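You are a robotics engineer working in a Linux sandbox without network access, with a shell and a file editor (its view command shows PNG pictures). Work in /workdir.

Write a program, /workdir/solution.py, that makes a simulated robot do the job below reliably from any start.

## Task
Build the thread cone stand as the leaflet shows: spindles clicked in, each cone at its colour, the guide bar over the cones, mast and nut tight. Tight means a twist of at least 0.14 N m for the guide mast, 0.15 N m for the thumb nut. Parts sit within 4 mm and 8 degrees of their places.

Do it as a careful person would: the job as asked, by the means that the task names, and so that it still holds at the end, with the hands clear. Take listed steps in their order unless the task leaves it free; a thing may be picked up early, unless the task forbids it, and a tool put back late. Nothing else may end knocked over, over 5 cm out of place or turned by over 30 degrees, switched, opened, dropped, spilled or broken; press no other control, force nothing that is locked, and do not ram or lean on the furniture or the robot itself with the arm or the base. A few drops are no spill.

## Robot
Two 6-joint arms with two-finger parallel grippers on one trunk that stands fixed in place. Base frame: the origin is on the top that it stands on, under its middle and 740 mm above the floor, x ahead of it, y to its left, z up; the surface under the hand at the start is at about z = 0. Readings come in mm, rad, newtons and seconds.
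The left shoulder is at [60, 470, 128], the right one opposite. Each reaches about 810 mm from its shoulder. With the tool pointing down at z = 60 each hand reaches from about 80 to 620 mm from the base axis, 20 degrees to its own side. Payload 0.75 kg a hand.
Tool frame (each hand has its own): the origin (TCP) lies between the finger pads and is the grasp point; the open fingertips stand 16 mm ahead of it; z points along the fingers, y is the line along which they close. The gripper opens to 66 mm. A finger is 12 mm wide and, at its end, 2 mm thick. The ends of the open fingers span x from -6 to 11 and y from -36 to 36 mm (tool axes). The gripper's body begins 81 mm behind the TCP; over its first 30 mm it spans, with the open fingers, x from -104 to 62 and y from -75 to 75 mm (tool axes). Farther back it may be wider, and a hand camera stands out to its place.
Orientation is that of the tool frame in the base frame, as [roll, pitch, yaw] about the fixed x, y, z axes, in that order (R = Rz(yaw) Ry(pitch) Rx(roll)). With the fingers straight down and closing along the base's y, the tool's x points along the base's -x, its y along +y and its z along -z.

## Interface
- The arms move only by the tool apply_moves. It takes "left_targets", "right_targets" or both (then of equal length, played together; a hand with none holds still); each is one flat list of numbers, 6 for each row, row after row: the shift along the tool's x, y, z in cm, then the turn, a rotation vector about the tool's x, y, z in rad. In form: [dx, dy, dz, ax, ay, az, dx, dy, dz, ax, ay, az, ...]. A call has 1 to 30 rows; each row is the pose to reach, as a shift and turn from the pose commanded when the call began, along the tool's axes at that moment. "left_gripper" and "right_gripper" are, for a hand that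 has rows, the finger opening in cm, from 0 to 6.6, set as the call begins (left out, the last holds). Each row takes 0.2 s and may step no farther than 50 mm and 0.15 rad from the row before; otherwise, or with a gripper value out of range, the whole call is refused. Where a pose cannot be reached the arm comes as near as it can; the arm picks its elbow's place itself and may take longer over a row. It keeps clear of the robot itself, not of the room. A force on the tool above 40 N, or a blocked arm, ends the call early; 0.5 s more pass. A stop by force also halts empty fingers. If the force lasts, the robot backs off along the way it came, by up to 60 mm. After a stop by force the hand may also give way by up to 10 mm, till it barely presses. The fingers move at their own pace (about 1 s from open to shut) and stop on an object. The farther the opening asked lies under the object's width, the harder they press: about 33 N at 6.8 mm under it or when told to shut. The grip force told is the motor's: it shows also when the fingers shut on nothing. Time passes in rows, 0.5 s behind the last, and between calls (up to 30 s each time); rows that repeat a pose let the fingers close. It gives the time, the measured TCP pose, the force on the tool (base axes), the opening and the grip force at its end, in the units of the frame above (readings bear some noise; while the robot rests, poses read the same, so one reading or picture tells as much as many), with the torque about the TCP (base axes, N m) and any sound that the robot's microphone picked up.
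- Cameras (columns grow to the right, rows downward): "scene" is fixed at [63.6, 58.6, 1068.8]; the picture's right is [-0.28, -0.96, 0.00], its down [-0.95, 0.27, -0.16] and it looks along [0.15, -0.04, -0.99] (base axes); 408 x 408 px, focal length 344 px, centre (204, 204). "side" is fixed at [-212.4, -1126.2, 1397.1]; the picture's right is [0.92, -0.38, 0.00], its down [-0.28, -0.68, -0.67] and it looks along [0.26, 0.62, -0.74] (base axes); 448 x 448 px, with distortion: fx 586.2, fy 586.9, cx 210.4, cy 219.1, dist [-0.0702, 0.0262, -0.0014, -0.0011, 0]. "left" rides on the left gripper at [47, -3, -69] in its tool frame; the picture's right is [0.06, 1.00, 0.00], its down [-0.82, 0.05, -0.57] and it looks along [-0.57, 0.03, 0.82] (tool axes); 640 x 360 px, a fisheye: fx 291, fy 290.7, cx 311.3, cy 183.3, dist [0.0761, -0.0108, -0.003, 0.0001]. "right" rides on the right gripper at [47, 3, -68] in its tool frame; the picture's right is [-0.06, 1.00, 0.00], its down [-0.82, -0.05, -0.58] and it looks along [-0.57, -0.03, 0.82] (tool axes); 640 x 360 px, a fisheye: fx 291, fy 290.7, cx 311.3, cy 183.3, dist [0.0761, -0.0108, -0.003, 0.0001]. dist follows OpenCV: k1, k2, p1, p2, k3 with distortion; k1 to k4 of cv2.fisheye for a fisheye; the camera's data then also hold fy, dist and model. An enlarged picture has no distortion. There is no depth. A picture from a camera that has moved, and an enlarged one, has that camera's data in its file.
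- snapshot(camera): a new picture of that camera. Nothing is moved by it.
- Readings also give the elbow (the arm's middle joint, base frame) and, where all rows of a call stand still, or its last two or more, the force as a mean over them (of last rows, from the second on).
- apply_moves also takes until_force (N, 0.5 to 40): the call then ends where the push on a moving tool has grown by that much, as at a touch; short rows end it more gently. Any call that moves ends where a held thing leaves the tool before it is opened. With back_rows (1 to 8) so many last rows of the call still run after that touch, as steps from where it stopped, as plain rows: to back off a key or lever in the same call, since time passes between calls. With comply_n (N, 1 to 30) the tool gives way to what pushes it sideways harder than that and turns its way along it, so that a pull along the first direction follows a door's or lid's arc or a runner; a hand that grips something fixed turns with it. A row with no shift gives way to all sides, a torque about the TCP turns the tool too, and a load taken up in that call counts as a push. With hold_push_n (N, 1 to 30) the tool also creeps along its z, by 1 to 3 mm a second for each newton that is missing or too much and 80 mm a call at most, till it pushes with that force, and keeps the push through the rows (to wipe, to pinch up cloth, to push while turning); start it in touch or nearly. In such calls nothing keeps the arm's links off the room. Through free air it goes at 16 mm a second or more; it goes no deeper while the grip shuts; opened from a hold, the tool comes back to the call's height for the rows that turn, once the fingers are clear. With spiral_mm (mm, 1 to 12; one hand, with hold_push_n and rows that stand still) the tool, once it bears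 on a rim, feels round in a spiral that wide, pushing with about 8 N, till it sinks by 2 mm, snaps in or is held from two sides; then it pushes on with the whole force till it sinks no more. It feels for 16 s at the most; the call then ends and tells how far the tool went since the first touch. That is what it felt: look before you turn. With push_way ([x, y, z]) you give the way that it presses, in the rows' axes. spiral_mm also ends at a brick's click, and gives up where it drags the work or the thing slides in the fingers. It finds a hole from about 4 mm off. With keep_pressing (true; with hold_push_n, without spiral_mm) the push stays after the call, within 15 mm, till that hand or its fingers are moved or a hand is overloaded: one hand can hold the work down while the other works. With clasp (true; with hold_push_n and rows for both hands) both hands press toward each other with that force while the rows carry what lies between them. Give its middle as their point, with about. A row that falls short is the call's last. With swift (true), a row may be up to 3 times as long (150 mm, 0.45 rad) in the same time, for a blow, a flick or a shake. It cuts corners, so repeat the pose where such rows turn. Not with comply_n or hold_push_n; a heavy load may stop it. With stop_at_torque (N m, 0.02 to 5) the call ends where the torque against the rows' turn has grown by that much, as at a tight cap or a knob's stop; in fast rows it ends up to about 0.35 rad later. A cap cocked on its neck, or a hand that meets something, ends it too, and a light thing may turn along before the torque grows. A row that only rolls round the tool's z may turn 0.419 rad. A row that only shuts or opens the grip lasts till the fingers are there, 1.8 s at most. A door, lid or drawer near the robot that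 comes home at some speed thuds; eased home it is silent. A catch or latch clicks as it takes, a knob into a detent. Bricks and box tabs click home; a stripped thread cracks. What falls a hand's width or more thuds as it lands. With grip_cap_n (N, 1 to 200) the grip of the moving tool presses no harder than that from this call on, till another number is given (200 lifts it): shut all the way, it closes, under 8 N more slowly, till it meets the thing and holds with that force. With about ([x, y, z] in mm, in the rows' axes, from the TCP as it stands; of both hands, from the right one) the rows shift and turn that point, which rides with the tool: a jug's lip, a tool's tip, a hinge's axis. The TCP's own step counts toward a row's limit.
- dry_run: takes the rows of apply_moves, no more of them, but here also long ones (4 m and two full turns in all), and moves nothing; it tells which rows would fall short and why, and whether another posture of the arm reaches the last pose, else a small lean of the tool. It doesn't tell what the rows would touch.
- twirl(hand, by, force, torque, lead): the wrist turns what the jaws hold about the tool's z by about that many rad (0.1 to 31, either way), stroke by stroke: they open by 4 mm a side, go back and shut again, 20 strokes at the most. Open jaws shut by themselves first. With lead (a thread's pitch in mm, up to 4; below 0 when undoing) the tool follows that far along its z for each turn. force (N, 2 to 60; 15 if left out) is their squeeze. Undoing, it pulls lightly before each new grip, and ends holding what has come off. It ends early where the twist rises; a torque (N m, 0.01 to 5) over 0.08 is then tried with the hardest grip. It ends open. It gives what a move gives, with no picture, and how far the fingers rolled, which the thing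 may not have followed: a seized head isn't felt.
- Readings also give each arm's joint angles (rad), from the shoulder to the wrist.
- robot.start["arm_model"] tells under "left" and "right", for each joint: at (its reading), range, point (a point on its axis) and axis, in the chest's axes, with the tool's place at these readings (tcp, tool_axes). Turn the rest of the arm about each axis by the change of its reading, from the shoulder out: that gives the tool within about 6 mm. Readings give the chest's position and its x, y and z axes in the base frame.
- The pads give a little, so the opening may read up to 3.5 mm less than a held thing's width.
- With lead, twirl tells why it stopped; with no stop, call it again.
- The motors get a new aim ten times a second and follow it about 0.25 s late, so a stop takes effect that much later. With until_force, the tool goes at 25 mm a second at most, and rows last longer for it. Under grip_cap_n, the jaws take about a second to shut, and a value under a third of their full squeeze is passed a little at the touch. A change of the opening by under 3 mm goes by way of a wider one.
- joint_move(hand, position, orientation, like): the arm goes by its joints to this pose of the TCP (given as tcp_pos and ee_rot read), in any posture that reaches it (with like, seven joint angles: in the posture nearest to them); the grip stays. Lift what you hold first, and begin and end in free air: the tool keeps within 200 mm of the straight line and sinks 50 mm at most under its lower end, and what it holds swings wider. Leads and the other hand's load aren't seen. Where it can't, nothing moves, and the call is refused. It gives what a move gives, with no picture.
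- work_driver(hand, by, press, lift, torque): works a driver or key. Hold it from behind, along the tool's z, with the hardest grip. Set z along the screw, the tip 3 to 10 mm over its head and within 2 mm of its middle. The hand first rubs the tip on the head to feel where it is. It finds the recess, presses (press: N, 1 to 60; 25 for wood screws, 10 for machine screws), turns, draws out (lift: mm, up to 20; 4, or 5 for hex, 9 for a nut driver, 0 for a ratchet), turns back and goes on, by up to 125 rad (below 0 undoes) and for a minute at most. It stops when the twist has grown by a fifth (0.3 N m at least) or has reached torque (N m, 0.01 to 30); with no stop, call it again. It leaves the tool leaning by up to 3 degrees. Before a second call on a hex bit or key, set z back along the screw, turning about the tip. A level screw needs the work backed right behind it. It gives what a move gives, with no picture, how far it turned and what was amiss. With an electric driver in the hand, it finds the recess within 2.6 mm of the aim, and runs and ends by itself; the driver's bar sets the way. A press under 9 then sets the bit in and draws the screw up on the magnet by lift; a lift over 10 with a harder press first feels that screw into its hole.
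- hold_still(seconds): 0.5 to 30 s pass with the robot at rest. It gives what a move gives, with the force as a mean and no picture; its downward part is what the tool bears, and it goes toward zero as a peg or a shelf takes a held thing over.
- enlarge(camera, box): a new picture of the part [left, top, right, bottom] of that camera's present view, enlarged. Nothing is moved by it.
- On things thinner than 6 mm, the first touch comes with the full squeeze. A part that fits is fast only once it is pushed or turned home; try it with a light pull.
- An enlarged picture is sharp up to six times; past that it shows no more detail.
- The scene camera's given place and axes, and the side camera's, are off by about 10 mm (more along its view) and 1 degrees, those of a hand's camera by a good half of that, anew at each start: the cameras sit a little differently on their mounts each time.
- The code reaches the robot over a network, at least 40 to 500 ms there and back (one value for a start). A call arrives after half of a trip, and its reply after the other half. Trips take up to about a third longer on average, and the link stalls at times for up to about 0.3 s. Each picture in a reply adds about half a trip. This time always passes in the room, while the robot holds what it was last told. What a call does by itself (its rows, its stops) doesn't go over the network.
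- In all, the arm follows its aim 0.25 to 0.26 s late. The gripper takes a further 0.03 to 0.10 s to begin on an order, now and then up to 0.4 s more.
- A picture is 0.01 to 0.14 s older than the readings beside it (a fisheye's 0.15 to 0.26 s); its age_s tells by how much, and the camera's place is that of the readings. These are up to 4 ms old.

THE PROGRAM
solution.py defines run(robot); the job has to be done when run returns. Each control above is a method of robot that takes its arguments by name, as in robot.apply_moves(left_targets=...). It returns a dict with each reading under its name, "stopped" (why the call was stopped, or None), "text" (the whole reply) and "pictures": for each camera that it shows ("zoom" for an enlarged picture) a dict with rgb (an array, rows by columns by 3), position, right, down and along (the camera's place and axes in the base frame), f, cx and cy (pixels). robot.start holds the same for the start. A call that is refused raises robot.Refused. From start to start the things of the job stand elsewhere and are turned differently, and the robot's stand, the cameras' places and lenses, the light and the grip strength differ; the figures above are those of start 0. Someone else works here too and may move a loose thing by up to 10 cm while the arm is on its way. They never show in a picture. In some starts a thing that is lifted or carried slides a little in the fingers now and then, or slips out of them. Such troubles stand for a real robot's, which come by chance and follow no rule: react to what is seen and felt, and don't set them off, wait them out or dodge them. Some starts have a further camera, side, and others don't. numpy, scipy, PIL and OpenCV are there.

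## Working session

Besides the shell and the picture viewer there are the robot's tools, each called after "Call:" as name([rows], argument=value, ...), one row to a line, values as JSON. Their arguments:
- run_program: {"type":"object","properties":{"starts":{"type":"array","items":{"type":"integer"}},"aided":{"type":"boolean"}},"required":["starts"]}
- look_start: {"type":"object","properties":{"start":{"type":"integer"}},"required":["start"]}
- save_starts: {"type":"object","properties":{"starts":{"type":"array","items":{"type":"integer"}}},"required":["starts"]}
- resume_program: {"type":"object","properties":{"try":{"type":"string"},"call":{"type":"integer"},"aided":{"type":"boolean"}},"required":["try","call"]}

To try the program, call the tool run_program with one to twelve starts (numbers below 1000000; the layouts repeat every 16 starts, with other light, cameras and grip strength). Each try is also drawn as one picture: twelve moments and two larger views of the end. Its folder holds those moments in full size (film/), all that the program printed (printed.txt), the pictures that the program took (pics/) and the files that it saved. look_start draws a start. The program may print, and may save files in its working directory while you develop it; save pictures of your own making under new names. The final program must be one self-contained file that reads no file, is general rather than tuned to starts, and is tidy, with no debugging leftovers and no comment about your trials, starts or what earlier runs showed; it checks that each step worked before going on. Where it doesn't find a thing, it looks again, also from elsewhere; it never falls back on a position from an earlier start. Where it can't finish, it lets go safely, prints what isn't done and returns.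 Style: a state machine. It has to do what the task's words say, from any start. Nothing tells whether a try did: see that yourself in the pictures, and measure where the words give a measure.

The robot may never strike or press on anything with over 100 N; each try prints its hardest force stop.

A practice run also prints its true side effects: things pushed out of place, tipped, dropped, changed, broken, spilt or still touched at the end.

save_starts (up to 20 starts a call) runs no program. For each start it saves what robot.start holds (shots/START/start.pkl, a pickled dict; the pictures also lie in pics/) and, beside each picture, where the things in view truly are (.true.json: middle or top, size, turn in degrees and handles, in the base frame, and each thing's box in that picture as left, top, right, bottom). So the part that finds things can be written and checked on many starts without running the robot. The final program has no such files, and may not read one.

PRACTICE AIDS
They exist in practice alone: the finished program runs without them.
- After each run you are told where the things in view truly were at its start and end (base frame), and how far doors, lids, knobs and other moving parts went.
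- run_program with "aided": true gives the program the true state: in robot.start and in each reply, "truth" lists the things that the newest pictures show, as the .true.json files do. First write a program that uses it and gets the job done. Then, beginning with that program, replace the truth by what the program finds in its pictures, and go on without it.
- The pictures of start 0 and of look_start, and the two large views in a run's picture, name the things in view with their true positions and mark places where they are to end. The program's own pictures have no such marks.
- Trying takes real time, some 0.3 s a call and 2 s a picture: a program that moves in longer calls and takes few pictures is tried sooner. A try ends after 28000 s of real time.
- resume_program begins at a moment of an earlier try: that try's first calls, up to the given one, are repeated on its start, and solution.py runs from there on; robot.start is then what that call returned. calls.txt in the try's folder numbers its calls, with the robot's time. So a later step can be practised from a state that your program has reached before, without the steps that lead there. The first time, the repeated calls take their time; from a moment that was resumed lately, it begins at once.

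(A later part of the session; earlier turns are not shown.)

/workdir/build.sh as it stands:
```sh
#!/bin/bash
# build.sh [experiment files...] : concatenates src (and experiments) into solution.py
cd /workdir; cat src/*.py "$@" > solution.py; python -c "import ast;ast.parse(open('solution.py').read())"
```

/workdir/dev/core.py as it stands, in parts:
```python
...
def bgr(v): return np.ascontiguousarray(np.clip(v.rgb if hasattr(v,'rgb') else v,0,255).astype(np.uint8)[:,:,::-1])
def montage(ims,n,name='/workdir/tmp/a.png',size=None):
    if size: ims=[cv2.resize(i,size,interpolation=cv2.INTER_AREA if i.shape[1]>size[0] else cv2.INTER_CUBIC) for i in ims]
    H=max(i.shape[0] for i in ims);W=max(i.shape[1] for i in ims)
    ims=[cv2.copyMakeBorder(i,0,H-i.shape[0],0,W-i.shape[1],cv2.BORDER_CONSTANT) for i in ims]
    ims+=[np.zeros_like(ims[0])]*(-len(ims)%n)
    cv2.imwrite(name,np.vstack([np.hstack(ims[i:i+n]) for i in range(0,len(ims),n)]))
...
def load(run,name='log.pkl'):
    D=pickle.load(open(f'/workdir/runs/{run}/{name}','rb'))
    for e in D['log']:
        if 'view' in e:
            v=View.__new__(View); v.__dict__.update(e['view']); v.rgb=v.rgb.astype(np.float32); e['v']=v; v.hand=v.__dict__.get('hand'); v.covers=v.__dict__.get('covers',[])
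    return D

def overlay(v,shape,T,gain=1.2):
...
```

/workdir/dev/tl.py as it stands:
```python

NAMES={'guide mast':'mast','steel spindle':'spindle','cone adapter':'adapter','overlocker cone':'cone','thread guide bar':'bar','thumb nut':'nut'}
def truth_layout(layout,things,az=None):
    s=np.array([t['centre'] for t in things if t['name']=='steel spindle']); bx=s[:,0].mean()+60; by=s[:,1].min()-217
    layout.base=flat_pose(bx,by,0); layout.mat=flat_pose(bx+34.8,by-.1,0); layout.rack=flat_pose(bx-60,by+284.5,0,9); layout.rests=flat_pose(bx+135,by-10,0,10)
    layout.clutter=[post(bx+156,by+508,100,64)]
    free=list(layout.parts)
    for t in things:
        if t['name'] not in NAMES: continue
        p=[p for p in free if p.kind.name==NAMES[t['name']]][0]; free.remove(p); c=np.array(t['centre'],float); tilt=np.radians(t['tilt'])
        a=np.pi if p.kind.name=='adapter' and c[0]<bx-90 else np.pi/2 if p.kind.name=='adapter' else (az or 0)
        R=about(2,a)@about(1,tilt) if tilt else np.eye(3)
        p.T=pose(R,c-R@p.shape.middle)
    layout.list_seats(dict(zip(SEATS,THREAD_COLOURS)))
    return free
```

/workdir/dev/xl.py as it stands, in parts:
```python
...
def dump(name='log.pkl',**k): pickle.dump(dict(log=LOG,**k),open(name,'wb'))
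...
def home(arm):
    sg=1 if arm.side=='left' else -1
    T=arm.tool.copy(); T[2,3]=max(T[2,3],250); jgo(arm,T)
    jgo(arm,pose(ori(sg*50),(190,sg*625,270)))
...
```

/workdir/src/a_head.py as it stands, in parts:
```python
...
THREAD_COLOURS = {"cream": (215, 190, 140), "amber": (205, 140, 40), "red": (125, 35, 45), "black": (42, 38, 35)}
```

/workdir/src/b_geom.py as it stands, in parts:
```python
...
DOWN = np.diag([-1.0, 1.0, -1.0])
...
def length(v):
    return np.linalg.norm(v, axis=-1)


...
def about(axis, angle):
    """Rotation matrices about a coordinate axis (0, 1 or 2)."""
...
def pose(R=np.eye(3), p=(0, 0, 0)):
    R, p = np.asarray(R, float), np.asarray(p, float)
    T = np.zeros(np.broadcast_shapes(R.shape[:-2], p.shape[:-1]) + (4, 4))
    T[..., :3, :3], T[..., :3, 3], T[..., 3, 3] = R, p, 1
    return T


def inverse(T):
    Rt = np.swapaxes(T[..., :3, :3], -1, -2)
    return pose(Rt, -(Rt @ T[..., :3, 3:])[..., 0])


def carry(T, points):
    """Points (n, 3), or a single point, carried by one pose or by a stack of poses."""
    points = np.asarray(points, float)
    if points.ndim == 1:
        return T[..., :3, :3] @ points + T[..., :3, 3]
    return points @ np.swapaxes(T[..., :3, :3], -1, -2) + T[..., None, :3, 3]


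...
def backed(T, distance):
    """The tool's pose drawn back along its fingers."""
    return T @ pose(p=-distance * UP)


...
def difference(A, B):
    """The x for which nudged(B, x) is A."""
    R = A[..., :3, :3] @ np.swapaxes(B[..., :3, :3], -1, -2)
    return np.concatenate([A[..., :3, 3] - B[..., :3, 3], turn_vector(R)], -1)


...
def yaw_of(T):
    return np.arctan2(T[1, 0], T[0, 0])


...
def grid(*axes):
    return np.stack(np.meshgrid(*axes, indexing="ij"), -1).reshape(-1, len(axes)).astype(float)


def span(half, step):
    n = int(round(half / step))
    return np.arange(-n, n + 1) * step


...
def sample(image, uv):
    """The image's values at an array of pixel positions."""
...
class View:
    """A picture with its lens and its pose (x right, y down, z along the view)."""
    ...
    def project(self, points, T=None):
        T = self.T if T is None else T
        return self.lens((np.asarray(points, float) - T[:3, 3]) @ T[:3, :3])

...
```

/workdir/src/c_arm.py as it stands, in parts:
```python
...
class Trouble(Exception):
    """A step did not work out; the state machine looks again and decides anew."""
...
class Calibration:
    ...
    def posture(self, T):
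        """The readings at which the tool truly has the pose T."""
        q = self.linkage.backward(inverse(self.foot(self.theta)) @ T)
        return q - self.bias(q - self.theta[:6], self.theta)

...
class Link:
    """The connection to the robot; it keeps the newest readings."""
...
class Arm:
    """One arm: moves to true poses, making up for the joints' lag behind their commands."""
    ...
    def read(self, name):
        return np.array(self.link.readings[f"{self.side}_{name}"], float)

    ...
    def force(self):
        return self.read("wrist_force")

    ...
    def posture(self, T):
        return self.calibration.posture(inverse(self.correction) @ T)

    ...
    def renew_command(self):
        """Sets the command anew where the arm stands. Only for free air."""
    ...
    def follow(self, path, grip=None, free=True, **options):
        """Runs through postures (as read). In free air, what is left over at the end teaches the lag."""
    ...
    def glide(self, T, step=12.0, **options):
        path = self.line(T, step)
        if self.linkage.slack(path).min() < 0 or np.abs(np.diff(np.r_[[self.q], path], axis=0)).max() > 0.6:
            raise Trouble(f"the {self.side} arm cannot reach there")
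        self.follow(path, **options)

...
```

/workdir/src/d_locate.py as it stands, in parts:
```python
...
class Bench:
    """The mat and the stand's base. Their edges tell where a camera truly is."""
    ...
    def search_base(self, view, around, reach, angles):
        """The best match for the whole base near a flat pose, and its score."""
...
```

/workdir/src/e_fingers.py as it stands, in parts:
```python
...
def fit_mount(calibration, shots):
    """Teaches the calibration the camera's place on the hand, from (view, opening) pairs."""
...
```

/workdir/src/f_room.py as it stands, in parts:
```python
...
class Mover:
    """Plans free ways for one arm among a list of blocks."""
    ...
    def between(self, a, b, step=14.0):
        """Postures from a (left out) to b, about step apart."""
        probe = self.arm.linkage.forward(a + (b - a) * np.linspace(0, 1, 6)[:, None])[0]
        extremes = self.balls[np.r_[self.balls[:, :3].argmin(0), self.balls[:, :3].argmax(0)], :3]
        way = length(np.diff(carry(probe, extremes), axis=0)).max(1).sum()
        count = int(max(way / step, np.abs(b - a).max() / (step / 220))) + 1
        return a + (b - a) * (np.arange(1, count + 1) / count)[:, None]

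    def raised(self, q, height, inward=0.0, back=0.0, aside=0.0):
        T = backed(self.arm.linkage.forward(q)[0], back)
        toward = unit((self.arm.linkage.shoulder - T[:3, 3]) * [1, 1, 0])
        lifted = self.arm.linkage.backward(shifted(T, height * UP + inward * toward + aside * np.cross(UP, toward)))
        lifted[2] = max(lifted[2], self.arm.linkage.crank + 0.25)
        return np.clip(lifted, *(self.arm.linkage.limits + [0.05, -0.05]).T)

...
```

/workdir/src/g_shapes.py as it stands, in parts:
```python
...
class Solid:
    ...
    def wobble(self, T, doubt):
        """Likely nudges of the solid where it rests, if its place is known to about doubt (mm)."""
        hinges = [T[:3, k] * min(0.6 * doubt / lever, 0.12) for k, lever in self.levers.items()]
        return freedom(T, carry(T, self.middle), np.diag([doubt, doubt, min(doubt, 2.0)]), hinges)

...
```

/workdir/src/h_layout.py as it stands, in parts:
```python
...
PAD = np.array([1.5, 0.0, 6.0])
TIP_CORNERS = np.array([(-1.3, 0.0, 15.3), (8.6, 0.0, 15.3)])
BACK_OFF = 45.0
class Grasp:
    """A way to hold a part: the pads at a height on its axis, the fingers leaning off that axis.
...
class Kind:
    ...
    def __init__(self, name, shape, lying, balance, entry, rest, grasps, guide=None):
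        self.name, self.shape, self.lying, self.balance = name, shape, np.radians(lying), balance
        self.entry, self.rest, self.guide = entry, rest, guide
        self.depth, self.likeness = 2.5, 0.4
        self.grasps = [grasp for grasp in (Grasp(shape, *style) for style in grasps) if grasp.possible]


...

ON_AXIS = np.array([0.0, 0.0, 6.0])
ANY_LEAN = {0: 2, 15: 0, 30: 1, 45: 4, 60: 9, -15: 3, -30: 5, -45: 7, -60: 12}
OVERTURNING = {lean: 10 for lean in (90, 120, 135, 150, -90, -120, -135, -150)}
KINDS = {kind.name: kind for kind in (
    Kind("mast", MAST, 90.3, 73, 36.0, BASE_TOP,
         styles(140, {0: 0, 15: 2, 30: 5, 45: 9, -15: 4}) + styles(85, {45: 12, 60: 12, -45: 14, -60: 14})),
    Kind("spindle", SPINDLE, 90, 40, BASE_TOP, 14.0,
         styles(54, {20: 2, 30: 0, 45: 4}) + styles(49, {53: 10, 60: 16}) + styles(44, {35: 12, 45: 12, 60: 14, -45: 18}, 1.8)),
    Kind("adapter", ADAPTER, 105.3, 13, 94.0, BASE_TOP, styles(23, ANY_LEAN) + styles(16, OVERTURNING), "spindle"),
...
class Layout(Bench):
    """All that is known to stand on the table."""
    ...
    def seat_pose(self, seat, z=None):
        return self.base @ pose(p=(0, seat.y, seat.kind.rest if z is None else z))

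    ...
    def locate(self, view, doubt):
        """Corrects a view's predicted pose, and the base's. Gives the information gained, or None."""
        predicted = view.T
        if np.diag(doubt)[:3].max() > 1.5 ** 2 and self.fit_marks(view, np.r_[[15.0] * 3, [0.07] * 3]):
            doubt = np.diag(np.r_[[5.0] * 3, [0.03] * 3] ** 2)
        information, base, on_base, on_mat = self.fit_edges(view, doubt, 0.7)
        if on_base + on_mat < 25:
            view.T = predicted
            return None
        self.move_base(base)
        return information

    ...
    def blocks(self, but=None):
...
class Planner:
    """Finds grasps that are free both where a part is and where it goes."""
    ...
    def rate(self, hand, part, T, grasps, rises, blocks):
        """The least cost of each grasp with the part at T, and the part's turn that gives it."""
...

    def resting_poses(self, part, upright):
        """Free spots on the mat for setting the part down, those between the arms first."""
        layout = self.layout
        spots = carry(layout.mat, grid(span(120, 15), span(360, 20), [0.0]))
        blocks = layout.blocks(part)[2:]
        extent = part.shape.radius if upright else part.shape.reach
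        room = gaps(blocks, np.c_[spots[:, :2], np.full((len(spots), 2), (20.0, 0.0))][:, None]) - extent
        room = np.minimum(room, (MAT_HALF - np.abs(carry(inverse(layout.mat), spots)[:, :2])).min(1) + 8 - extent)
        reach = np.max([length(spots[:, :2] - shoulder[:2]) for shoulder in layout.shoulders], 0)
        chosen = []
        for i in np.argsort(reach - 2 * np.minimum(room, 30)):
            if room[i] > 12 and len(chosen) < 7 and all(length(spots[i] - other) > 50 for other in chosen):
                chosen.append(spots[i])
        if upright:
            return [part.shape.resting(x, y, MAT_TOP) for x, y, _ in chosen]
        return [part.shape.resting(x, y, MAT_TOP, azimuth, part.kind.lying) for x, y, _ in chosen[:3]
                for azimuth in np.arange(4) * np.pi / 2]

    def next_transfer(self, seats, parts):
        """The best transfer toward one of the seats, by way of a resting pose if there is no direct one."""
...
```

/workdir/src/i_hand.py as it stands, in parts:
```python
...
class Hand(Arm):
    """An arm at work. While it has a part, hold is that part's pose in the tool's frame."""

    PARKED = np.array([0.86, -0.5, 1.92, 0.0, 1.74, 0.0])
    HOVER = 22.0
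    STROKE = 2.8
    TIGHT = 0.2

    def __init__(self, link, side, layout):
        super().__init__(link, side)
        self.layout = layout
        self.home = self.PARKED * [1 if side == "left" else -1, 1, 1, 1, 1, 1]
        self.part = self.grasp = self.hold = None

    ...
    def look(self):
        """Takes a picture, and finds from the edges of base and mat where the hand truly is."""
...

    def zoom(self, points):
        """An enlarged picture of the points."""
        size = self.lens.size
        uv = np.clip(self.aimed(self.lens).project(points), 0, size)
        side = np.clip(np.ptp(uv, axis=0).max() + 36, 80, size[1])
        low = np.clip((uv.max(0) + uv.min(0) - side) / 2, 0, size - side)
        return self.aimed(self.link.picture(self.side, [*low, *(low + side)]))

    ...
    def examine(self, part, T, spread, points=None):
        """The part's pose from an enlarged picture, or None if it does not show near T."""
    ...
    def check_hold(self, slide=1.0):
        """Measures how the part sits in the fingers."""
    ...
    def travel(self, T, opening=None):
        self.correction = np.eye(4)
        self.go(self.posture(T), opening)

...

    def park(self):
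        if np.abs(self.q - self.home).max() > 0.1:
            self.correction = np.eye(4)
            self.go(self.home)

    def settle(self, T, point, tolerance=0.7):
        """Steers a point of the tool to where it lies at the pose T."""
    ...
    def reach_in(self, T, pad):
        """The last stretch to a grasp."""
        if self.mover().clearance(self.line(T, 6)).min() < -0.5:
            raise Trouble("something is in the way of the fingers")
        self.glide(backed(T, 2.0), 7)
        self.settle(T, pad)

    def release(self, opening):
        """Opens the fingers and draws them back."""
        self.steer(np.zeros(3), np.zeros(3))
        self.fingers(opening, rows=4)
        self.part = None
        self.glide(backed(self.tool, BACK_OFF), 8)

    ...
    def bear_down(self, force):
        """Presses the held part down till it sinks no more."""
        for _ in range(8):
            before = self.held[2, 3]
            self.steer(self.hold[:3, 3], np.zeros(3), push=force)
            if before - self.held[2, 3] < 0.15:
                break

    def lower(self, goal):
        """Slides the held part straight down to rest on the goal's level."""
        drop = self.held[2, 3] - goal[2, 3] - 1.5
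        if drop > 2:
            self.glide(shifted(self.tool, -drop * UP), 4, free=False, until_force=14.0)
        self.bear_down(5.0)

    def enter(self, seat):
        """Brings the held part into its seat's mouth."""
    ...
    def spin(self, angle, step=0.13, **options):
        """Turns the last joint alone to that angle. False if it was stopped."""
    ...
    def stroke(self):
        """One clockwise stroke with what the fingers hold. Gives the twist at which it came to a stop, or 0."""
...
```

```bash
cd /workdir && python - <<'E'
p='src/i_hand.py'; s=open(p).read()
s=s.replace('''    HOVER = 22.0
''','''    TOUR = [(-50, 60, 270, 0, 0, 0), (-40, 40, 180, -70, 15, 110), (-30, 30, 170, -20, 42, 120),
            (-40, 50, 170, 60, 20, 90), (-30, 60, 180, -30, 35, 180), (-10, 40, 180, -120, 35, 60)]
    HOVER = 22.0
''')
s=s.replace('''        self.home = self.PARKED * [1 if side == "left" else -1, 1, 1, 1, 1, 1]
''','''        self.mirror = 1 if side == "left" else -1
        self.home = self.PARKED * [self.mirror, 1, 1, 1, 1, 1]
''')
s=s.replace('''    def zoom(self, points):''','''    def calibrate(self):
        """Looks at the base from several sides, with the fingers now open and now half shut."""
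        shots = []
        for x, y, z, yaw, lean, side in self.TOUR:
            yaw, lean, side = np.radians([self.mirror * yaw, lean, self.mirror * side])
            R = about(2, side) @ about(1, lean) @ about(2, yaw - side) @ DOWN
            shifts = np.array(sorted(grid(span(40, 20) - 20, self.mirror * np.arange(0, 200, 20), [0, 40, 80]), key=length))
            stops = pose(R, self.layout.base[:3, 3] + (x, self.mirror * y, z) + shifts)
            free = np.isfinite(self.mover(66).rate(stops[:, None], 30.0))
            if free.any():
                opening = (66, 30)[len(shots) % 2]
                self.travel(stops[free.argmax()], opening)
                shots.append((self.look(), opening))
        if len(self.calibration.sightings) < 3:
            raise Trouble(f"the {self.side} camera does not find the base")
        fit_mount(self.calibration, shots)

    def zoom(self, points):''')
s=s.replace('''    def park(self):''','''    def withdraw(self):
        """From the start, with nothing seen yet: up and in, then round to the side."""
        self.renew_command()
        mover = Mover(self, [], 66)
        high = mover.raised(self.q, max(290 - self.tool[2, 3], 0), 60)
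        corners = [self.q, high, np.r_[high[0], self.home[1:]], self.home]
        self.follow(np.concatenate([mover.between(a, b, 35) for a, b in zip(corners, corners[1:])]))

    def park(self):''')
open(p,'w').write(s)
p='src/h_layout.py'; s=open(p).read()
s=s.replace('''        predicted = view.T
        if np.diag(doubt)[:3].max() > 1.5 ** 2 and self.fit_marks''','''        predicted, off = view.T, np.sqrt(np.diag(doubt)[:3].max())
        if off > 12:
            view.T = self.base @ inverse(self.search_base(view, self.base, 60, span(0.12, 0.02))[1]) @ view.T
        if off > 1.5 and self.fit_marks''')
open(p,'w').write(s)
E
cat > src/k_job.py <<'E'


# ---------------------------------------------------------------- the state machine

class Job:
    """Each state is a method that does its work and returns the next state."""

    def __init__(self, robot):
        self.link, self.layout = Link(robot), Layout()
        self.hands = [Hand(self.link, side, self.layout) for side in ("left", "right")]
        self.layout.shoulders = [hand.linkage.shoulder for hand in self.hands]
        self.planner = Planner(self.layout, self.hands)
        self.transfer = self.seat = None
        self.troubles = 0

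    def run(self, state):
        while state:
            try:
                state = state()
            except Trouble as trouble:
                print(f"{state.__name__}: {trouble}")
                self.troubles += 1
                state = self.recover

    def use(self, hand):
        """Only one arm is over the table at a time."""
        for other in self.hands:
            if other is not hand:
                other.park()
        return hand

    def begin(self):
        for hand in self.hands:
            hand.withdraw()
        return self.survey

    def calibrate(self):
        for hand in self.hands:
            if hand.calibration.mount_sighting is None:
                self.use(hand).calibrate()
        return self.choose

    def choose(self):
        seats = [seat for seat in self.layout.seats if not seat.done]
        if not seats:
            return self.finish
        self.seat = seats[0]
        if self.seat.part:
            return self.fasten
        kind = self.seat.kind
        loose = [part for part in self.layout.parts if part.kind is kind and not part.seat and part.T is not None]
        self.transfer = self.planner.next_transfer([seat for seat in seats if seat.kind is kind], loose)
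        return self.pick

    def pick(self):
        self.use(self.transfer.hand).pick(self.transfer)
        return self.place if self.transfer.seat else self.set_down

    def set_down(self):
        self.transfer.hand.set_down(self.transfer.goal)
        return self.choose

    def place(self):
        hand, part, seat = self.transfer.hand, self.transfer.part, self.transfer.seat
        hand.enter(seat)
        hand.lower(self.layout.seat_pose(seat, seat.kind.landing))
        if seat.kind.name == "spindle":
            hand.click()
        if seat.kind.name == "nut":
            hand.start_thread()
        part.T, part.seat, seat.part, self.seat = hand.held, seat, part, seat
        hand.release(self.transfer.grasp.opening)
        return self.inspect

    def inspect(self):
        hand, seat = self.transfer.hand, self.seat
        part = seat.part
        hand.look()
        part.T = hand.examine(part, part.T, part.shape.wobble(part.T, 1.5))
        if part.T is None:
            raise Trouble(f"the {part} does not show on its seat")
        seat.done = seat.kind.name not in ("mast", "nut")
        return self.choose

    def fasten(self):
        hand, T = self.planner.screwing(self.seat)
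        self.use(hand).screw(self.seat.part, T)
        self.seat.done = True
        return self.choose

    def recover(self):
        return None

    def finish(self):
        self.use(None)
        return None


def run(robot):
    job = Job(robot)
    job.run(job.begin)
E
python - <<'E'
p='/workdir/src/h_layout.py'; s=open(p).read()
s=s.replace('''        self.depth, self.likeness = 2.5, 0.4
''','''        self.depth, self.likeness = 2.5, 0.4
        self.landing = {"mast": 30.3, "nut": 188.0}.get(name, rest)
''')
s=s.replace('''    def resting_poses(self''','''    def screwing(self, seat):
        """The hand that can best turn the seat's part from above, and the tool's pose with the wrist wound back."""
        grasp, options = seat.kind.turning, []
        tools = self.layout.seat_pose(seat) @ seat.kind.shape.turns @ grasp.T
        for hand in self.hands:
            tool = tools[np.abs(hand.posture(tools)[:, 5]).argmin()]
            cost = Mover(hand, self.layout.blocks(seat.part), grasp.opening).rate(np.array([[tool, backed(tool, 35)]]))[0]
            options.append((cost, hand, tools[np.abs(hand.posture(tools)[:, 5] + hand.STROKE - 0.1).argmin()]))
        cost, hand, tool = min(options, key=lambda option: option[0])
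        if not np.isfinite(cost):
            raise Trouble(f"no hand can turn the {seat}")
        return hand, tool

    def resting_poses(self''')
s=s.replace('''        self.grasps = [grasp for grasp in''','''        self.turning = Grasp(shape, {"mast": 143, "nut": 12}.get(name, 0), 0, 0, np.inf, ON_AXIS)
        self.grasps = [grasp for grasp in''')
s=s.replace("ON_AXIS = np.array([0.0, 0.0, 6.0])\n","").replace("TIP_CORNERS =","ON_AXIS = np.array([0.0, 0.0, 6.0])\nTIP_CORNERS =")
open(p,'w').write(s)
p='/workdir/src/i_hand.py'; s=open(p).read()
s+='''
    def screw(self, part, T):
        """Turns the part, stroke by stroke, from the tool's pose T till it is tight."""
        grasp = part.kind.turning
        self.travel(backed(T, 35), grasp.opening)
        self.look()
        self.reach_in(T, grasp.pad)
        for _ in range(16):
            self.fingers(0, rows=5)
            if abs(self.width - grasp.width + 2) > 4:
                raise Trouble(f"the fingers did not close on the {part}")
            twist = self.stroke()
            self.fingers(grasp.opening, rows=3)
            if twist > self.TIGHT:
                part.T = self.layout.seat_pose(part.seat)
                return self.glide(backed(self.tool, 35), 8)
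            self.spin(-self.STROKE)
            self.settle(pose(T[:3, :3] @ about(2, yaw_of(inverse(T) @ self.tool)), T[:3, 3]), grasp.pad)
        raise Trouble(f"the {part} does not get tight")

    def start_thread(self):
        self.stroke()

    def click(self):
        self.bear_down(12.0)
'''
open(p,'w').write(s)
E
cat > dev/dj.py <<'E'


import pickle, sys, time, traceback
np.set_printoptions(linewidth=220,precision=1,suppress=True)
LOG=[]; STATE=['']; NOTES=open('notes.txt','a')
class Counter:
    def __init__(s,robot,n=0): s.__dict__.update(_r=robot,n=n,start=robot.start,Refused=robot.Refused,truth=robot.start.get('truth'))
    def __getattr__(s,name):
        f=getattr(s._r,name)
        def g(**k):
            s.n+=1; r=f(**k)
            if r.get('truth'): s.truth=r['truth']
            new={k:v for k,v in r.items() if not k.startswith(('left','right','chest')) and k not in('time_s','text','pictures','truth','stopped')}
            if new or r.get('stopped'): note('  reply',name,new,(r.get('stopped') or '')[:90])
            return r
        return g
def note(*a):
    print(f'[{JOB.link.robot.n if JOB else 0}]',*a,file=NOTES,flush=True)
JOB=None
def _name(shape): return next((k for k,o in globals().items() if o is shape),None)
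_picture=Link.picture
def picture(self,camera,box=None):
    v=_picture(self,camera,box); v.n=self.robot.n; v.file=f"{v.n:03d}_{camera if box is None else 'zoom'}.png"; v.state=STATE[0]; v.fits=[]; v.camera=camera
    v.q={h.side:h.q for h in JOB.hands}.get(camera); flush(); LOG.append(v); return v
Link.picture=picture
def flush():
    for i,v in enumerate(LOG[:-8]):
        if not isinstance(v,dict): LOG[i]=slim(v)
def slim(v):
    if isinstance(v,dict): return v
    d={k:x for k,x in v.__dict__.items() if k not in('rgb','cache')}; d['covers']=[(_name(s),T) for s,T in v.covers]; return d
_fit_shape=fit_shape
def fit_shape(shape,prior,spread,views,*a,**k):
    r=_fit_shape(shape,prior,spread,views,*a,**k); d=difference(r[0],prior)
    if hasattr(views[0],'fits'): views[0].fits.append((_name(shape),prior,spread,r[0],r[1]))
    if STATE[0] not in('survey','search'):
        rel=inverse(JOB.layout.base)@r[0]
        note('  fit',_name(shape),'%.2f'%r[1],'moved',d[:3],np.degrees(d[3:]),'at',rel[:3,3],np.degrees(rel[:2,2]),'sd',length(r[2][:3]).round(2).tolist())
    return r
_fit_edges=Bench.fit_edges
def fit_edges(self,view,doubt,*a,**k):
    T=view.T; r=_fit_edges(self,view,doubt,*a,**k); d=difference(view.T,T); view.edges=r[2:]; view.predicted=T
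    note('  look',r[2:],d[:3],np.degrees(d[3:]),'sd %.1f'%np.sqrt(np.diag(doubt)[:3].max()),'base',r[1][:2,3],'%.2f'%np.degrees(yaw_of(r[1]))); return r
Bench.fit_edges=fit_edges
_steer=Arm.steer; TRACE=[]
def steer(self,point,shift,twist=np.zeros(3),push=0.0):
    _steer(self,point,shift,twist,push); p=carry(inverse(JOB.layout.base),carry(self.tool,point)); TRACE.append(f"{p[0]:.1f},{p[1]:.1f},{p[2]:.1f}"+(f"(F{self.force[2]:.0f})" if push else ''))
Arm.steer=steer
def traced(cls,name):
    f=getattr(cls,name)
    def g(self,*a,**k):
        del TRACE[:]; r=f(self,*a,**k); note(' ',name,r if r is not None else '',len(TRACE),*(TRACE if name!='settle' else TRACE[-1:])); return r
    setattr(cls,name,g)
for _n in('feed','bear_down','settle','stroke'): traced(Hand,_n)
_fingers=Arm.fingers
def fingers(self,opening,*a,**k):
    _fingers(self,opening,*a,**k)
    if opening==0: note('  shut',self.width,self.read('finger_force'))
Arm.fingers=fingers
def checkpoint(job,state):
    G=globals(); named={id(v):k for k,v in G.items() if (isinstance(v,type) and v.__module__==View.__module__) or (k.isupper() and k!='JOB' and type(v).__module__==View.__module__)}
    for k,v in KINDS.items():
        named[id(v)]='@kind:'+k
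    class P(pickle.Pickler):
        def persistent_id(s,o):
            if o is job.link.robot: return '@robot'
            if o is job.layout.pictures: return '@pictures'
            if isinstance(o,np.ndarray) and o.ndim==3 and o.shape[0]>300 and o.dtype==np.float32: return '@none'
            if isinstance(o,dict) and 'pictures' in o and o is job.link.readings: return '@readings'
            return named.get(id(o))
    for h in job.hands: h.newest=(None,None)
    with open(f'ck_{job.link.robot.n}.pkl','wb') as f: pickle.dump((job.link.robot.n,state.__name__,{k:v for k,v in job.link.readings.items() if k!='pictures'}),f); P(f).dump(job)
def restore(path,robot):
    with open(path,'rb') as f:
        n,state,readings=pickle.load(f); c=Counter(robot,n)
        class U(pickle.Unpickler):
            def persistent_load(s,k):
                return c if k=='@robot' else None if k=='@none' else readings if k=='@readings' else Bench().pictures if k=='@pictures' else KINDS[k[6:]] if k.startswith('@kind:') else globals()[k]
        job=U(f).load()
    return job,getattr(job,state)
def tru(name,cam='scene'):
    return [(t['centre'],t.get('tilt'),t['yaw']) for t in JOB.link.robot.snapshot(camera=cam).get('truth',[]) if name in t['name']]
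RESUME=None; UNTIL=None
def run(robot):
    global JOB
    if RESUME: JOB,state=restore('/workdir/runs/'+RESUME,robot)
    else: JOB=Job(Counter(robot)); state=JOB.begin
    t0=time.time()
    def wrap(name):
        f=getattr(Job,name)
        def g(self):
            STATE[0]=name; checkpoint(self,g); t=self.transfer
            if UNTIL and UNTIL(self,name): return None
            note(name.upper(),'t=%.0f'%self.link.readings['time_s'],'real %.0f'%(time.time()-t0),f"{t.hand.side} {t.part} -> {t.seat} h={t.grasp.height} lean={np.degrees(t.grasp.lean):.0f}" if name=='pick' else '')
            try: return f(self)
            except Trouble as e: note('TROUBLE',e); raise
        g.__name__=name; setattr(Job,name,g)
    for name in('begin','survey','search','calibrate','choose','pick','set_down','place','inspect','fasten','recover','finish','give_up','review'):
        if hasattr(Job,name): wrap(name)
    try: JOB.run(getattr(JOB,state.__name__))
    finally:
        pickle.dump([slim(v) for v in LOG],open('views.pkl','wb'))
        print('calls',JOB.link.robot.n,'real %.0f'%(time.time()-t0),'done',sum(s.done for s in JOB.layout.seats),'troubles',JOB.troubles)
E
cat > dev/ts.py <<'E'

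def survey(self):
    layout=self.layout; things=self.link.robot.start['truth']; truth_layout(layout,things)
    cones=[p for p in layout.parts if p.kind.name=='cone']; v=self.link.picture('scene'); self.layout.search_base
    s,T=layout.search_base(v,layout.base,40,span(.04,.02)); v.T=layout.base@inverse(T)@v.T
    cols=[np.log(np.median(sample(v.rgb,v.project(carry(p.T,grid(span(8,4),span(8,4),[25,45])))),0)+10) for p in cones]
    from scipy.optimize import linear_sum_assignment
    C=length(np.array(cols)[:,None]-np.log(np.array(list(THREAD_COLOURS.values()))*.85+10)); i,j=linear_sum_assignment(C)
    for a,b in zip(i,j): cones[a].colour=list(THREAD_COLOURS)[b]
    return self.calibrate
Job.survey=survey
E
cat > dev/vw.py <<'E'
from core import *
# vw.py run n1 n2 ... (call numbers or ranges a-b or state regex) : pictures with fits drawn
import re,os
def views(run):
    d=glob.glob(f'/workdir/runs/{run}*')[0]; out=[]
    for e in pickle.load(open(d+'/views.pkl','rb')):
        v=View.__new__(View); v.__dict__.update(e); v.cache={}; v.covers=[(globals()[s],T) for s,T in e['covers']]; v.path=d+'/pics/'+e['file']; out.append(v)
    return out
def rgb(v):
    v.rgb=cv2.imread(v.path)[:,:,::-1].astype(np.float32); return v
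if __name__=='__main__':
    V=views(sys.argv[1]); ims=[]; size=int(os.environ.get('S',420)); n=int(os.environ.get('N',4))
    for a in sys.argv[2:]:
        m=re.fullmatch(r'(\d+)(?:-(\d+))?(z?)',a)
        for v in V:
            if (int(m[1])<=v.n<=int(m[2] or m[1]) and (not m[3] or 'zoom' in v.file)) if m else re.search(a,v.state+' '+v.file+' '+' '.join(f[0] for f in v.fits)):
                rgb(v); im=overlay(v,globals()[v.fits[-1][0]],v.fits[-1][3]) if v.fits else cv2.convertScaleAbs(bgr(v),alpha=1.2)
                im=cv2.resize(im,(size,size*im.shape[0]//im.shape[1]),interpolation=cv2.INTER_AREA); cv2.putText(im,f"{v.n} {v.state} "+' '.join('%.2f'%f[4] for f in v.fits),(5,18),0,.55,(0,255,255),2); ims.append(im)
    montage(ims[:24],n)
E
cat > dev/y1.py <<'E'
def click(self):
    for F in (8,12,16,20):
        self.bear_down(F); note('   pushed',F,self.force,self.width,self.link.readings['text'][-100:].replace('\n','|') if 'ound' in self.link.readings['text'] else '')
    self.steer(np.zeros(3),np.zeros(3)); self.look(); self.check_hold(2); note(tru('spindle',self.side))
Hand.click=click
E
./build.sh dev/tl.py dev/dj.py dev/ts.py dev/y1.py
```

```text
(no output)
```

Call:
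run_program(starts=[8], aided=true)

```text
start 8: the program ran to its end; ended at 501 s after 321 calls; force stops 0; side effects: cs mast is still touched; picture: runs/021_start8/film.png
truly, at the start (base frame, mm): cone adapter middle [192.0, 242.0, 22.0], turned 37.0 degrees; cone adapter middle [120.0, 32.0, 17.0], turned -35.0 degrees; cone adapter middle [456.0, 225.0, 26.0], turned 64.0 degrees; cone adapter middle [322.0, 237.0, 26.0], turned 7.0 degrees; overlocker cone middle [308.0, -424.0, 50.0], turned -70.0 degrees; overlocker cone middle [356.0, -339.0, 50.0], turned -69.0 degrees; overlocker cone middle [240.0, -272.0, 50.0], turned -136.0 degrees; overlocker cone middle [350.0, -265.0, 50.0], turned -90.0 degrees; thread guide bar middle [455.0, -50.0, 24.0], turned -90.0 degrees; steel spindle middle [260.0, 312.0, 53.0], turned -90.0 degrees; steel spindle middle [260.0, 267.0, 53.0], turned -90.0 degrees; steel spindle middle [260.0, 222.0, 53.0], turned -90.0 degrees; steel spindle middle [260.0, 177.0, 53.0], turned -90.0 degrees; guide mast middle [440.0, 150.0, 93.0], turned -90.0 degrees; thumb nut middle [469.0, -238.0, 17.0], turned 47.0 degrees; red top middle [476.0, 468.0, 32.0], its own corners (two of the hem, then the upper outer ends) [[480.0, 389.0, 1.0], [472.0, 461.0, 1.0], [574.0, 517.0, 1.0], [399.0, 413.0, 1.0]], the middle of its top edge [498.0, 552.0, 5.0], 21% lying open
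truly, at the end (base frame, mm): cone adapter middle [192.0, 242.0, 22.0], turned 37.0 degrees; cone adapter middle [120.0, 32.0, 17.0], turned -35.0 degrees; cone adapter middle [456.0, 225.0, 26.0], turned 64.0 degrees; cone adapter middle [322.0, 237.0, 26.0], turned 7.0 degrees; overlocker cone middle [308.0, -424.0, 50.0], turned -70.0 degrees; overlocker cone middle [356.0, -339.0, 50.0], turned -69.0 degrees; overlocker cone middle [240.0, -272.0, 50.0], turned -136.0 degrees; overlocker cone middle [350.0, -265.0, 50.0], turned -90.0 degrees; thread guide bar middle [455.0, -50.0, 24.0], turned -90.0 degrees; steel spindle middle [260.0, 312.0, 53.0], turned -90.0 degrees; steel spindle middle [260.0, 267.0, 53.0], turned -90.0 degrees; steel spindle middle [320.0, 10.0, 53.0], turned 130.0 degrees; steel spindle middle [322.0, -156.0, 54.0], turned 8.0 degrees; guide mast middle [320.0, -40.0, 109.0], turned -110.0 degrees; thumb nut middle [469.0, -238.0, 17.0], turned 47.0 degrees; cone stand base middle [320.0, -40.0, 23.0], turned -90.0 degrees
place: the left arm was stopped: stopped in row 1 (left hand): the held thing left the tool; the commanded pose is now the measured one
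calls 321 real 383 done 2 troubles 1
```

```bash
cd /workdir && cat runs/021_start8/notes.txt | cut -c1-420
```

```text
[0] BEGIN t=0 real 0 
[4] SURVEY t=11 real 4 
[5]   reply snapshot {'taken': ''} 
[5] CALIBRATE t=11 real 5 
[7]   reply snapshot {'taken': ''} 
[7]   look (66, 174) [-0.4 -0.6 -0.7] [ 0.1 -0.1  0. ] sd 5.0 base [319.9 -40. ] 0.02
[9]   reply snapshot {'taken': ''} 
[9]   look (30, 83) [ 0.4  1.4 -2.1] [-0.4  0.  -0. ] sd 5.0 base [320. -40.] 0.02
[11]   reply snapshot {'taken': ''} 
[11]   look (30, 76) [-2.8  0.9 -3. ] [-0.2 -1.  -0.1] sd 5.0 base [320.2 -39.9] -0.01
[13]   reply snapshot {'taken': ''} 
[13]   look (35, 111) [ 1.2 -0.8  0.9] [ 0.1 -0.1 -0.1] sd 1.3 base [320. -40.] 0.05
[15]   reply snapshot {'taken': ''} 
[15]   look (39, 78) [-0.  -0.3  0.7] [-0.1  0.   0.1] sd 0.9 base [320.3 -40.1] -0.08
[17]   reply snapshot {'taken': ''} 
[17]   look (28, 77) [ 0.4  0.1 -0.4] [-0.1  0.1 -0. ] sd 0.8 base [320.  -40.2] 0.02
[21]   reply snapshot {'taken': ''} 
[21]   look (68, 200) [ 1.8 -0.3 -0.2] [0.1 0.3 0. ] sd 5.0 base [320. -40.] 0.01
[23]   reply snapshot {'taken': ''} 
[23]   look (37, 89) [ 0.4 -0.5 -1.8] [ 0.3  0.1 -0. ] sd 5.0 base [320.  -40.2] -0.01
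[25]   reply snapshot {'taken': ''} 
[25]   look (26, 87) [-4.9  0.5 -3.4] [-0.1 -1.5 -0. ] sd 5.0 base [320.  -40.1] 0.04
[27]   reply snapshot {'taken': ''} 
[27]   look (37, 119) [ 0.8 -0.  -0.2] [0.1 0.  0.1] sd 1.3 base [320.  -39.8] -0.03
[29]   reply snapshot {'taken': ''} 
[29]   look (42, 113) [ 0.4  0.3 -0.3] [ 0.1 -0.  -0.2] sd 1.0 base [320.  -40.1] 0.00
[31]   reply snapshot {'taken': ''} 
[31]   look (29, 91) [ 0.  -0.3  0.4] [ 0.   0.1 -0. ] sd 0.7 base [320.  -40.2] -0.05
[31] CHOOSE t=84 real 51 
[31] PICK t=84 real 52 left mast -> mast h=140 lean=30
[35]   reply snapshot {'taken': ''} 
[35]   look (24, 62) [-0.2 -0.5 -0.3] [-0.  0. -0.] sd 0.7 base [320.3 -40.2] 0.06
[36]   reply enlarge {'2.63 times; it has an f, cx and cy of its own': ''} 
[36]   fit MAST 0.60 moved [ 1.  -0.6 -1. ] [-0.3 -0.2  0. ] at [120.8 189.5   8.5] [-0.2  0.3] sd [0.16, 0.13, 0.16]
[40]   settle  3 120.4,190.5,148.4
[41]   shut 23.2 22.5
[43]   reply enlarge {'1.84 times; it has an f, cx and cy of its own': ''} 
[43]   fit MAST 0.55 moved [ 2.6 -2.5  0.1] [-1.1 -1.  -0. ] at [120.7 191.   33.2] [-0.5  0.9] sd [0.12, 0.1, 0.08]
[43] PLACE t=110 real 69 
[45]   reply snapshot {'taken': ''} 
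[45]   look (19, 57) [-0.   0.2 -0.2] [0.1 0.  0. ] sd 0.6 base [320.2 -40.4] -0.04
[46]   reply enlarge {'1.84 times; it has an f, cx and cy of its own': ''} 
[46]   fit MAST 0.58 moved [-0.1  0.1 -0. ] [0. 0. 0.] at [-1.5  3.9 53.5] [ 0.3 -1. ] sd [0.1, 0.15, 0.08]
[70]   feed False 23 -1.2,-0.0,37.4 -1.0,0.9,37.2 -0.4,-0.1,37.6 -0.3,0.6,35.5 0.7,0.6,35.8 0.5,0.4,35.0 0.2,1.1,35.1 -0.8,2.4,36.1 1.2,0.4,38.8 -1.1,-1.2,38.0 -0.3,1.5,36.8 0.6,-2.2,38.8 0.6,-1.1,38.0 0.3,-0.2,37.3 0.8,-1.3,37.5 0.3,-1.1,37.2 -0.3,0.5,35.9 -0.8,1.2,36.5 0.2,0.1,37.2 0.3,-0.1,37.2 1.1,0.6,37.0 0.3,0.4,37.0 -0.2,0.4,37.2
[73]   reply snapshot {'taken': ''} 
[73]   look (21, 56) [-0.1  0.1 -1.7] [0.2 0.1 0. ] sd 0.5 base [320.2 -40.1] -0.04
[74]   reply enlarge {'1.84 times; it has an f, cx and cy of its own': ''} 
[74]   fit MAST 0.63 moved [0.2 0.1 0. ] [ 0.  -0.1 -0. ] at [-2.1  3.  56.1] [ 0.5 -0.5] sd [0.11, 0.14, 0.07]
[92]   feed False 17 0.6,0.3,44.6 -0.1,0.1,43.7 -0.3,0.4,42.4 -0.4,0.2,41.0 -0.2,-0.2,40.5 -1.1,1.4,35.2 -0.2,1.4,35.9 0.3,0.7,36.9 1.6,0.3,34.2 2.3,-1.3,34.1 2.0,-1.4,33.8 1.9,-1.3,33.7 2.1,-1.5,33.7 2.2,-1.6,33.7 2.0,-1.9,33.7 2.3,-2.4,33.6 2.3,-2.5,33.6
[95]   reply snapshot {'taken': ''} 
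[95]   look (19, 49) [ 0.1 -0.   0.5] [-0.1 -0.   0. ] sd 0.6 base [320.2 -40.1] -0.06
[96]   reply enlarge {'1.84 times; it has an f, cx and cy of its own': ''} 
[96]   fit MAST 0.63 moved [-0.   0.1  0. ] [ 0.1  0.  -0. ] at [-0.4  0.3 57. ] [ 0.1 -0.2] sd [0.1, 0.14, 0.07]
[105]   feed True 8 0.8,-0.1,40.4 2.5,0.7,37.5 2.6,0.7,37.5 1.3,0.7,37.4 1.8,-0.5,37.8 2.0,-0.3,36.8 0.9,-0.3,34.9 -0.1,1.1,32.9
[107]   bear_down  2 -1.5,2.7,29.9(F4) -1.6,2.7,29.9(F8)
[110] INSPECT t=173 real 116 
[111]   reply snapshot {'taken': ''} 
[111]   look (22, 68) [ 0.3  0.5 -0.3] [ 0.1 -0.   0. ] sd 0.5 base [320.2 -40.1] -0.15
[112]   reply enlarge {'2.72 times; it has an f, cx and cy of its own': ''} 
[112]   fit MAST 0.66 moved [ 2.4 -1.4 -0.6] [-1.1 -0.7 -0. ] at [ 0.8  1.3 29.4] [-0.2  0.1] sd [0.11, 0.15, 0.16]
[112] CHOOSE t=173 real 118 
[112] FASTEN t=173 real 118 
[117]   reply snapshot {'taken': ''} 
[117]   look (24, 158) [-0.  -0.5  0.3] [ 0.   0.1 -0. ] sd 0.8 base [320.  -39.8] -0.04
[125]   settle  7 0.8,-0.1,168.2
[126]   shut 23.2 21.9
[128]   stroke 0.0 0
[138]   settle  7 0.3,-0.5,167.4
[139]   shut 23.2 22.0
[141]   stroke 0.0 0
[151]   settle  7 -0.4,-1.0,169.0
[152]   shut 23.2 21.8
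[154]   stroke 0.0 0
[160]   settle  3 -0.1,-0.3,167.5
[161]   shut 23.2 22.3
[163]   stroke 0.0 0
[171]   settle  5 0.3,-0.1,167.6
[172]   shut 23.2 22.1
[173]   reply apply_moves {'stopped in row 22 (right hand)': 'the torque grew by the amount asked; the commanded pose is now the measured one'} stopped in row 22 (right hand): the torque grew by the amount asked; the commanded pose is
[185]   stroke 0.23833205965413795 0
[187] CHOOSE t=343 real 247 
[187] PICK t=343 real 249 right spindle -> spindle at -118 mm h=54 lean=45
[190]   reply snapshot {'taken': ''} 
[190]   look (5, 109) [ 0.4 -0.6  0.4] [-0. -0. -0.] sd 0.9 base [319.9 -40.3] -0.05
[191]   reply enlarge {'2.82 times; it has an f, cx and cy of its own': ''} 
[191]   fit SPINDLE 0.75 moved [0.5 1.8 0.3] [ 1.1 -0.4  0. ] at [-59.6 219.   13.3] [-0.4 -1.1] sd [0.78, 1.7, 0.32]
[199]   settle  7 -60.2,218.0,67.1
[200]   shut 4.6 22.4
[202]   reply enlarge {'1.92 times; it has an f, cx and cy of its own': ''} 
[202]   fit SPINDLE 0.75 moved [-0.6 -1.2 -0.9] [-1.3  0.3  0. ] at [-60.  218.5  43. ] [-0.3  0.1] sd [0.1, 0.17, 0.11]
[202] PLACE t=364 real 264 
[205]   reply snapshot {'taken': ''} 
[205]   look (27, 51) [0.1 0.3 0.7] [ 0.   0.1 -0. ] sd 0.7 base [320.  -39.9] 0.01
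[206]   reply enlarge {'1.91 times; it has an f, cx and cy of its own': ''} 
[206]   fit SPINDLE 0.71 moved [ 0.1 -0.2  0. ] [-0.2  0.1 -0. ] at [   1.8 -119.4   46.1] [-0.1  0.1] sd [0.16, 0.07, 0.09]
[215]   feed False 8 0.3,-116.9,26.9 -1.0,-118.1,26.1 -0.8,-118.1,26.2 0.2,-117.6,26.1 0.1,-118.1,26.3 0.6,-117.9,26.6 0.4,-118.0,26.8 0.5,-118.0,26.6
[218]   reply snapshot {'taken': ''} 
[218]   look (28, 55) [0.3 0.1 0.1] [-0.1  0.  -0. ] sd 0.6 base [320.1 -39.9] 0.02
[219]   reply enlarge {'1.91 times; it has an f, cx and cy of its own': ''} 
[219]   fit SPINDLE 0.73 moved [-0.  -0.1 -0. ] [-0.1  0.1 -0. ] at [   0.9 -118.3   46.8] [0.  0.1] sd [0.16, 0.07, 0.09]
[228]   feed False 8 0.9,-117.6,29.7 -0.3,-118.3,27.5 0.6,-117.8,28.1 0.7,-117.9,28.1 0.6,-118.0,27.7 0.3,-118.1,27.5 0.4,-118.2,27.4 -0.8,-118.8,24.3
[231]   reply snapshot {'taken': ''} 
[231]   look (28, 57) [0.1 0.1 0.3] [-0.   0.1 -0. ] sd 0.6 base [320.1 -40. ] 0.02
[232]   reply enlarge {'1.91 times; it has an f, cx and cy of its own': ''} 
[232]   fit SPINDLE 0.68 moved [-0.1 -0.  -0. ] [ 0.   0.1 -0. ] at [   0.9 -118.5   46.5] [-0.1  0.2] sd [0.16, 0.07, 0.09]
[246]   feed True 13 1.7,-117.5,29.9 1.8,-117.5,29.7 1.8,-117.6,29.0 1.8,-117.7,28.8 1.8,-117.7,28.4 1.7,-117.8,27.9 1.6,-117.8,27.7 1.7,-117.9,25.9 1.6,-118.0,24.8 1.3,-118.0,24.1 1.3,-117.9,24.0 1.2,-117.6,23.7 0.7,-118.1,20.3
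[249]   reply apply_moves {'heard': 'snap'} 
[251]   bear_down  4 1.2,-119.4,14.6(F2) 0.6,-119.1,13.5(F3) -0.2,-119.2,13.3(F9) -0.9,-119.0,13.2(F7)
[252]   bear_down  1 -0.9,-119.0,13.2(F11)
[252]    pushed 8 [ 1.7  1.5 11.4] 4.9 
[253]   bear_down  1 -1.2,-119.2,13.2(F16)
[253]    pushed 12 [ 2.3  5.1 16.1] 4.9 
[255]   bear_down  2 -0.7,-119.4,12.9(F20) -0.6,-119.6,12.9(F20)
[255]    pushed 16 [ 5.4  7.1 19.6] 4.6 
[258]   bear_down  3 -0.4,-120.1,11.5(F18) -0.4,-120.1,11.2(F17) -0.4,-120.0,11.2(F18)
[258]    pushed 20 [ 1.8  4.8 17.5] 4.6 
[259]   reply apply_moves {'heard': 'pop'} 
[260]   reply snapshot {'taken': ''} 
[260]   look (21, 37) [ 0.4  0.2 -0. ] [-0.  0. -0.] sd 0.6 base [319.9 -40. ] 0.03
[261]   reply enlarge {'1.92 times; it has an f, cx and cy of its own': ''} 
[261]   fit SPINDLE 0.75 moved [ 1.7 -0.4  2. ] [-0.3 -1.1  0. ] at [  -2.5 -117.2   16.7] [-0.6  2. ] sd [1.56, 0.41, 0.16]
[262]   reply snapshot {'taken': ''} 
[262] [([260.0, 312.0, 53.0], 0, -90.0), ([260.0, 267.0, 53.0], 0, -90.0), ([260.0, 222.0, 53.0], 0, -90.0), ([317.0, -156.0, 58.0], 5, 13.0)]
[265] INSPECT t=428 real 320 
[266]   reply snapshot {'taken': ''} 
[266]   look (23, 43) [-0.3  0.1  0.3] [0.  0.1 0. ] sd 0.6 base [320.  -40.2] -0.13
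[267]   reply enlarge {'2.79 times; it has an f, cx and cy of its own': ''} 
[267]   fit SPINDLE 0.64 moved [ 1.  -0.9 -2.3] [-2.6  1.2 -0.1] at [  -1.5 -118.    14.4] [0.5 4.6] sd [1.29, 0.34, 0.28]
[267] CHOOSE t=428 real 322 
[267] PICK t=428 real 323 left spindle -> spindle at +50 mm h=54 lean=30
[271]   reply snapshot {'taken': ''} 
[271]   look (0, 106) [-0.3 -0.6  0.6] [ 0.1  0.  -0. ] sd 0.8 base [320.  -40.2] -0.13
[272]   reply enlarge {'3.55 times; it has an f, cx and cy of its own': ''} 
[272]   fit SPINDLE 0.81 moved [0.5 1.2 0.5] [ 1.2 -0.7  0. ] at [-60.1 263.2  13.5] [-0.7 -1.2] sd [0.88, 1.69, 0.65]
[278]   settle  5 -60.7,262.4,67.0
[279]   shut 4.9 22.4
[281]   reply enlarge {'2.44 times; it has an f, cx and cy of its own': ''} 
[281]   fit SPINDLE 0.73 moved [-0.6 -0.5 -0.3] [-0.2  0.3  0. ] at [-59.9 261.9  41.7] [-0.6 -0.7] sd [0.12, 0.2, 0.24]
[281] PLACE t=458 real 341 
[284]   reply snapshot {'taken': ''} 
[284]   look (25, 77) [-0.  -0.2  0.4] [-0.  -0.1 -0. ] sd 0.5 base [320.  -40.7] -0.16
[285]   reply enlarge {'2.42 times; it has an f, cx and cy of its own': ''} 
[285]   fit SPINDLE 0.77 moved [-0.1  0.1  0.1] [-0.2 -0.   0. ] at [ 1.3 49.7 47.9] [-0.4  0.2] sd [0.08, 0.19, 0.2]
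[302]   feed True 16 1.0,50.4,28.8 1.5,51.0,28.3 -0.5,49.8,28.6 -0.8,49.5,27.8 0.1,50.3,26.1 -0.3,50.0,25.4 -0.3,49.8,24.1 0.1,49.9,23.6 0.9,49.9,23.5 1.0,49.9,23.5 1.0,49.9,23.5 1.0,49.8,23.4 1.1,49.7,23.3 1.2,49.4,23.2 1.4,48.5,22.9 0.8,49.2,15.9
[303]   reply apply_moves {'heard': 'snap'} 
[304]   bear_down  2 0.4,50.2,13.0(F12) 0.4,50.4,12.9(F11)
[305]   bear_down  1 0.3,50.3,12.9(F11)
[305]    pushed 8 [-1.5  2.8 11. ] 4.9 
[309]   bear_down  4 0.4,51.1,12.6(F19) 0.0,51.9,11.9(F18) -0.1,52.4,11.5(F18) 0.1,52.3,11.3(F18)
[309]    pushed 12 [ 1.5 -1.9 18.4] 4.9 
[317]   bear_down  8 -0.0,52.4,11.1(F16) -0.1,52.6,10.9(F16) -0.4,52.8,10.5(F17) -0.5,52.9,10.3(F17) -0.5,53.0,10.2(F17) -0.4,52.9,10.0(F17) -0.4,53.0,9.8(F18) -0.5,53.4,9.6(F18)
[317]    pushed 16 [ 4.4 -7.9 17.6] 4.9 
[321]   reply apply_moves {'stopped in row 1 (left hand)': 'the held thing left the tool; the commanded pose is now the measured one'} stopped in row 1 (left hand): the held thing left the tool; the commanded pose is now the 
[321] TROUBLE the left arm was stopped: stopped in row 1 (left hand): the held thing left the tool; the commanded pose is now the measured one
[321] RECOVER t=501 real 383 
```

```bash
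cd /workdir/dev && python vw.py 021 36 43 45 46 112 191 202 205 206 261 267 285
```

```text
[ WARN:0@0.526] global loadsave.cpp:275 findDecoder imread_('/workdir/runs/021_start8/pics/036_zoom.png'): can't open/read file: check file path/integrity
Traceback (most recent call last):
  File "/workdir/dev/vw.py", line 17, in <module>
    rgb(v); im=overlay(v,globals()[v.fits[-1][0]],v.fits[-1][3]) if v.fits else cv2.convertScaleAbs(bgr(v),alpha=1.2)
    ~~~^^^
  File "/workdir/dev/vw.py", line 10, in rgb
    v.rgb=cv2.imread(v.path)[:,:,::-1].astype(np.float32); return v
          ~~~~~~~~~~~~~~~~~~^^^^^^^^^^
TypeError: 'NoneType' object is not subscriptable
```

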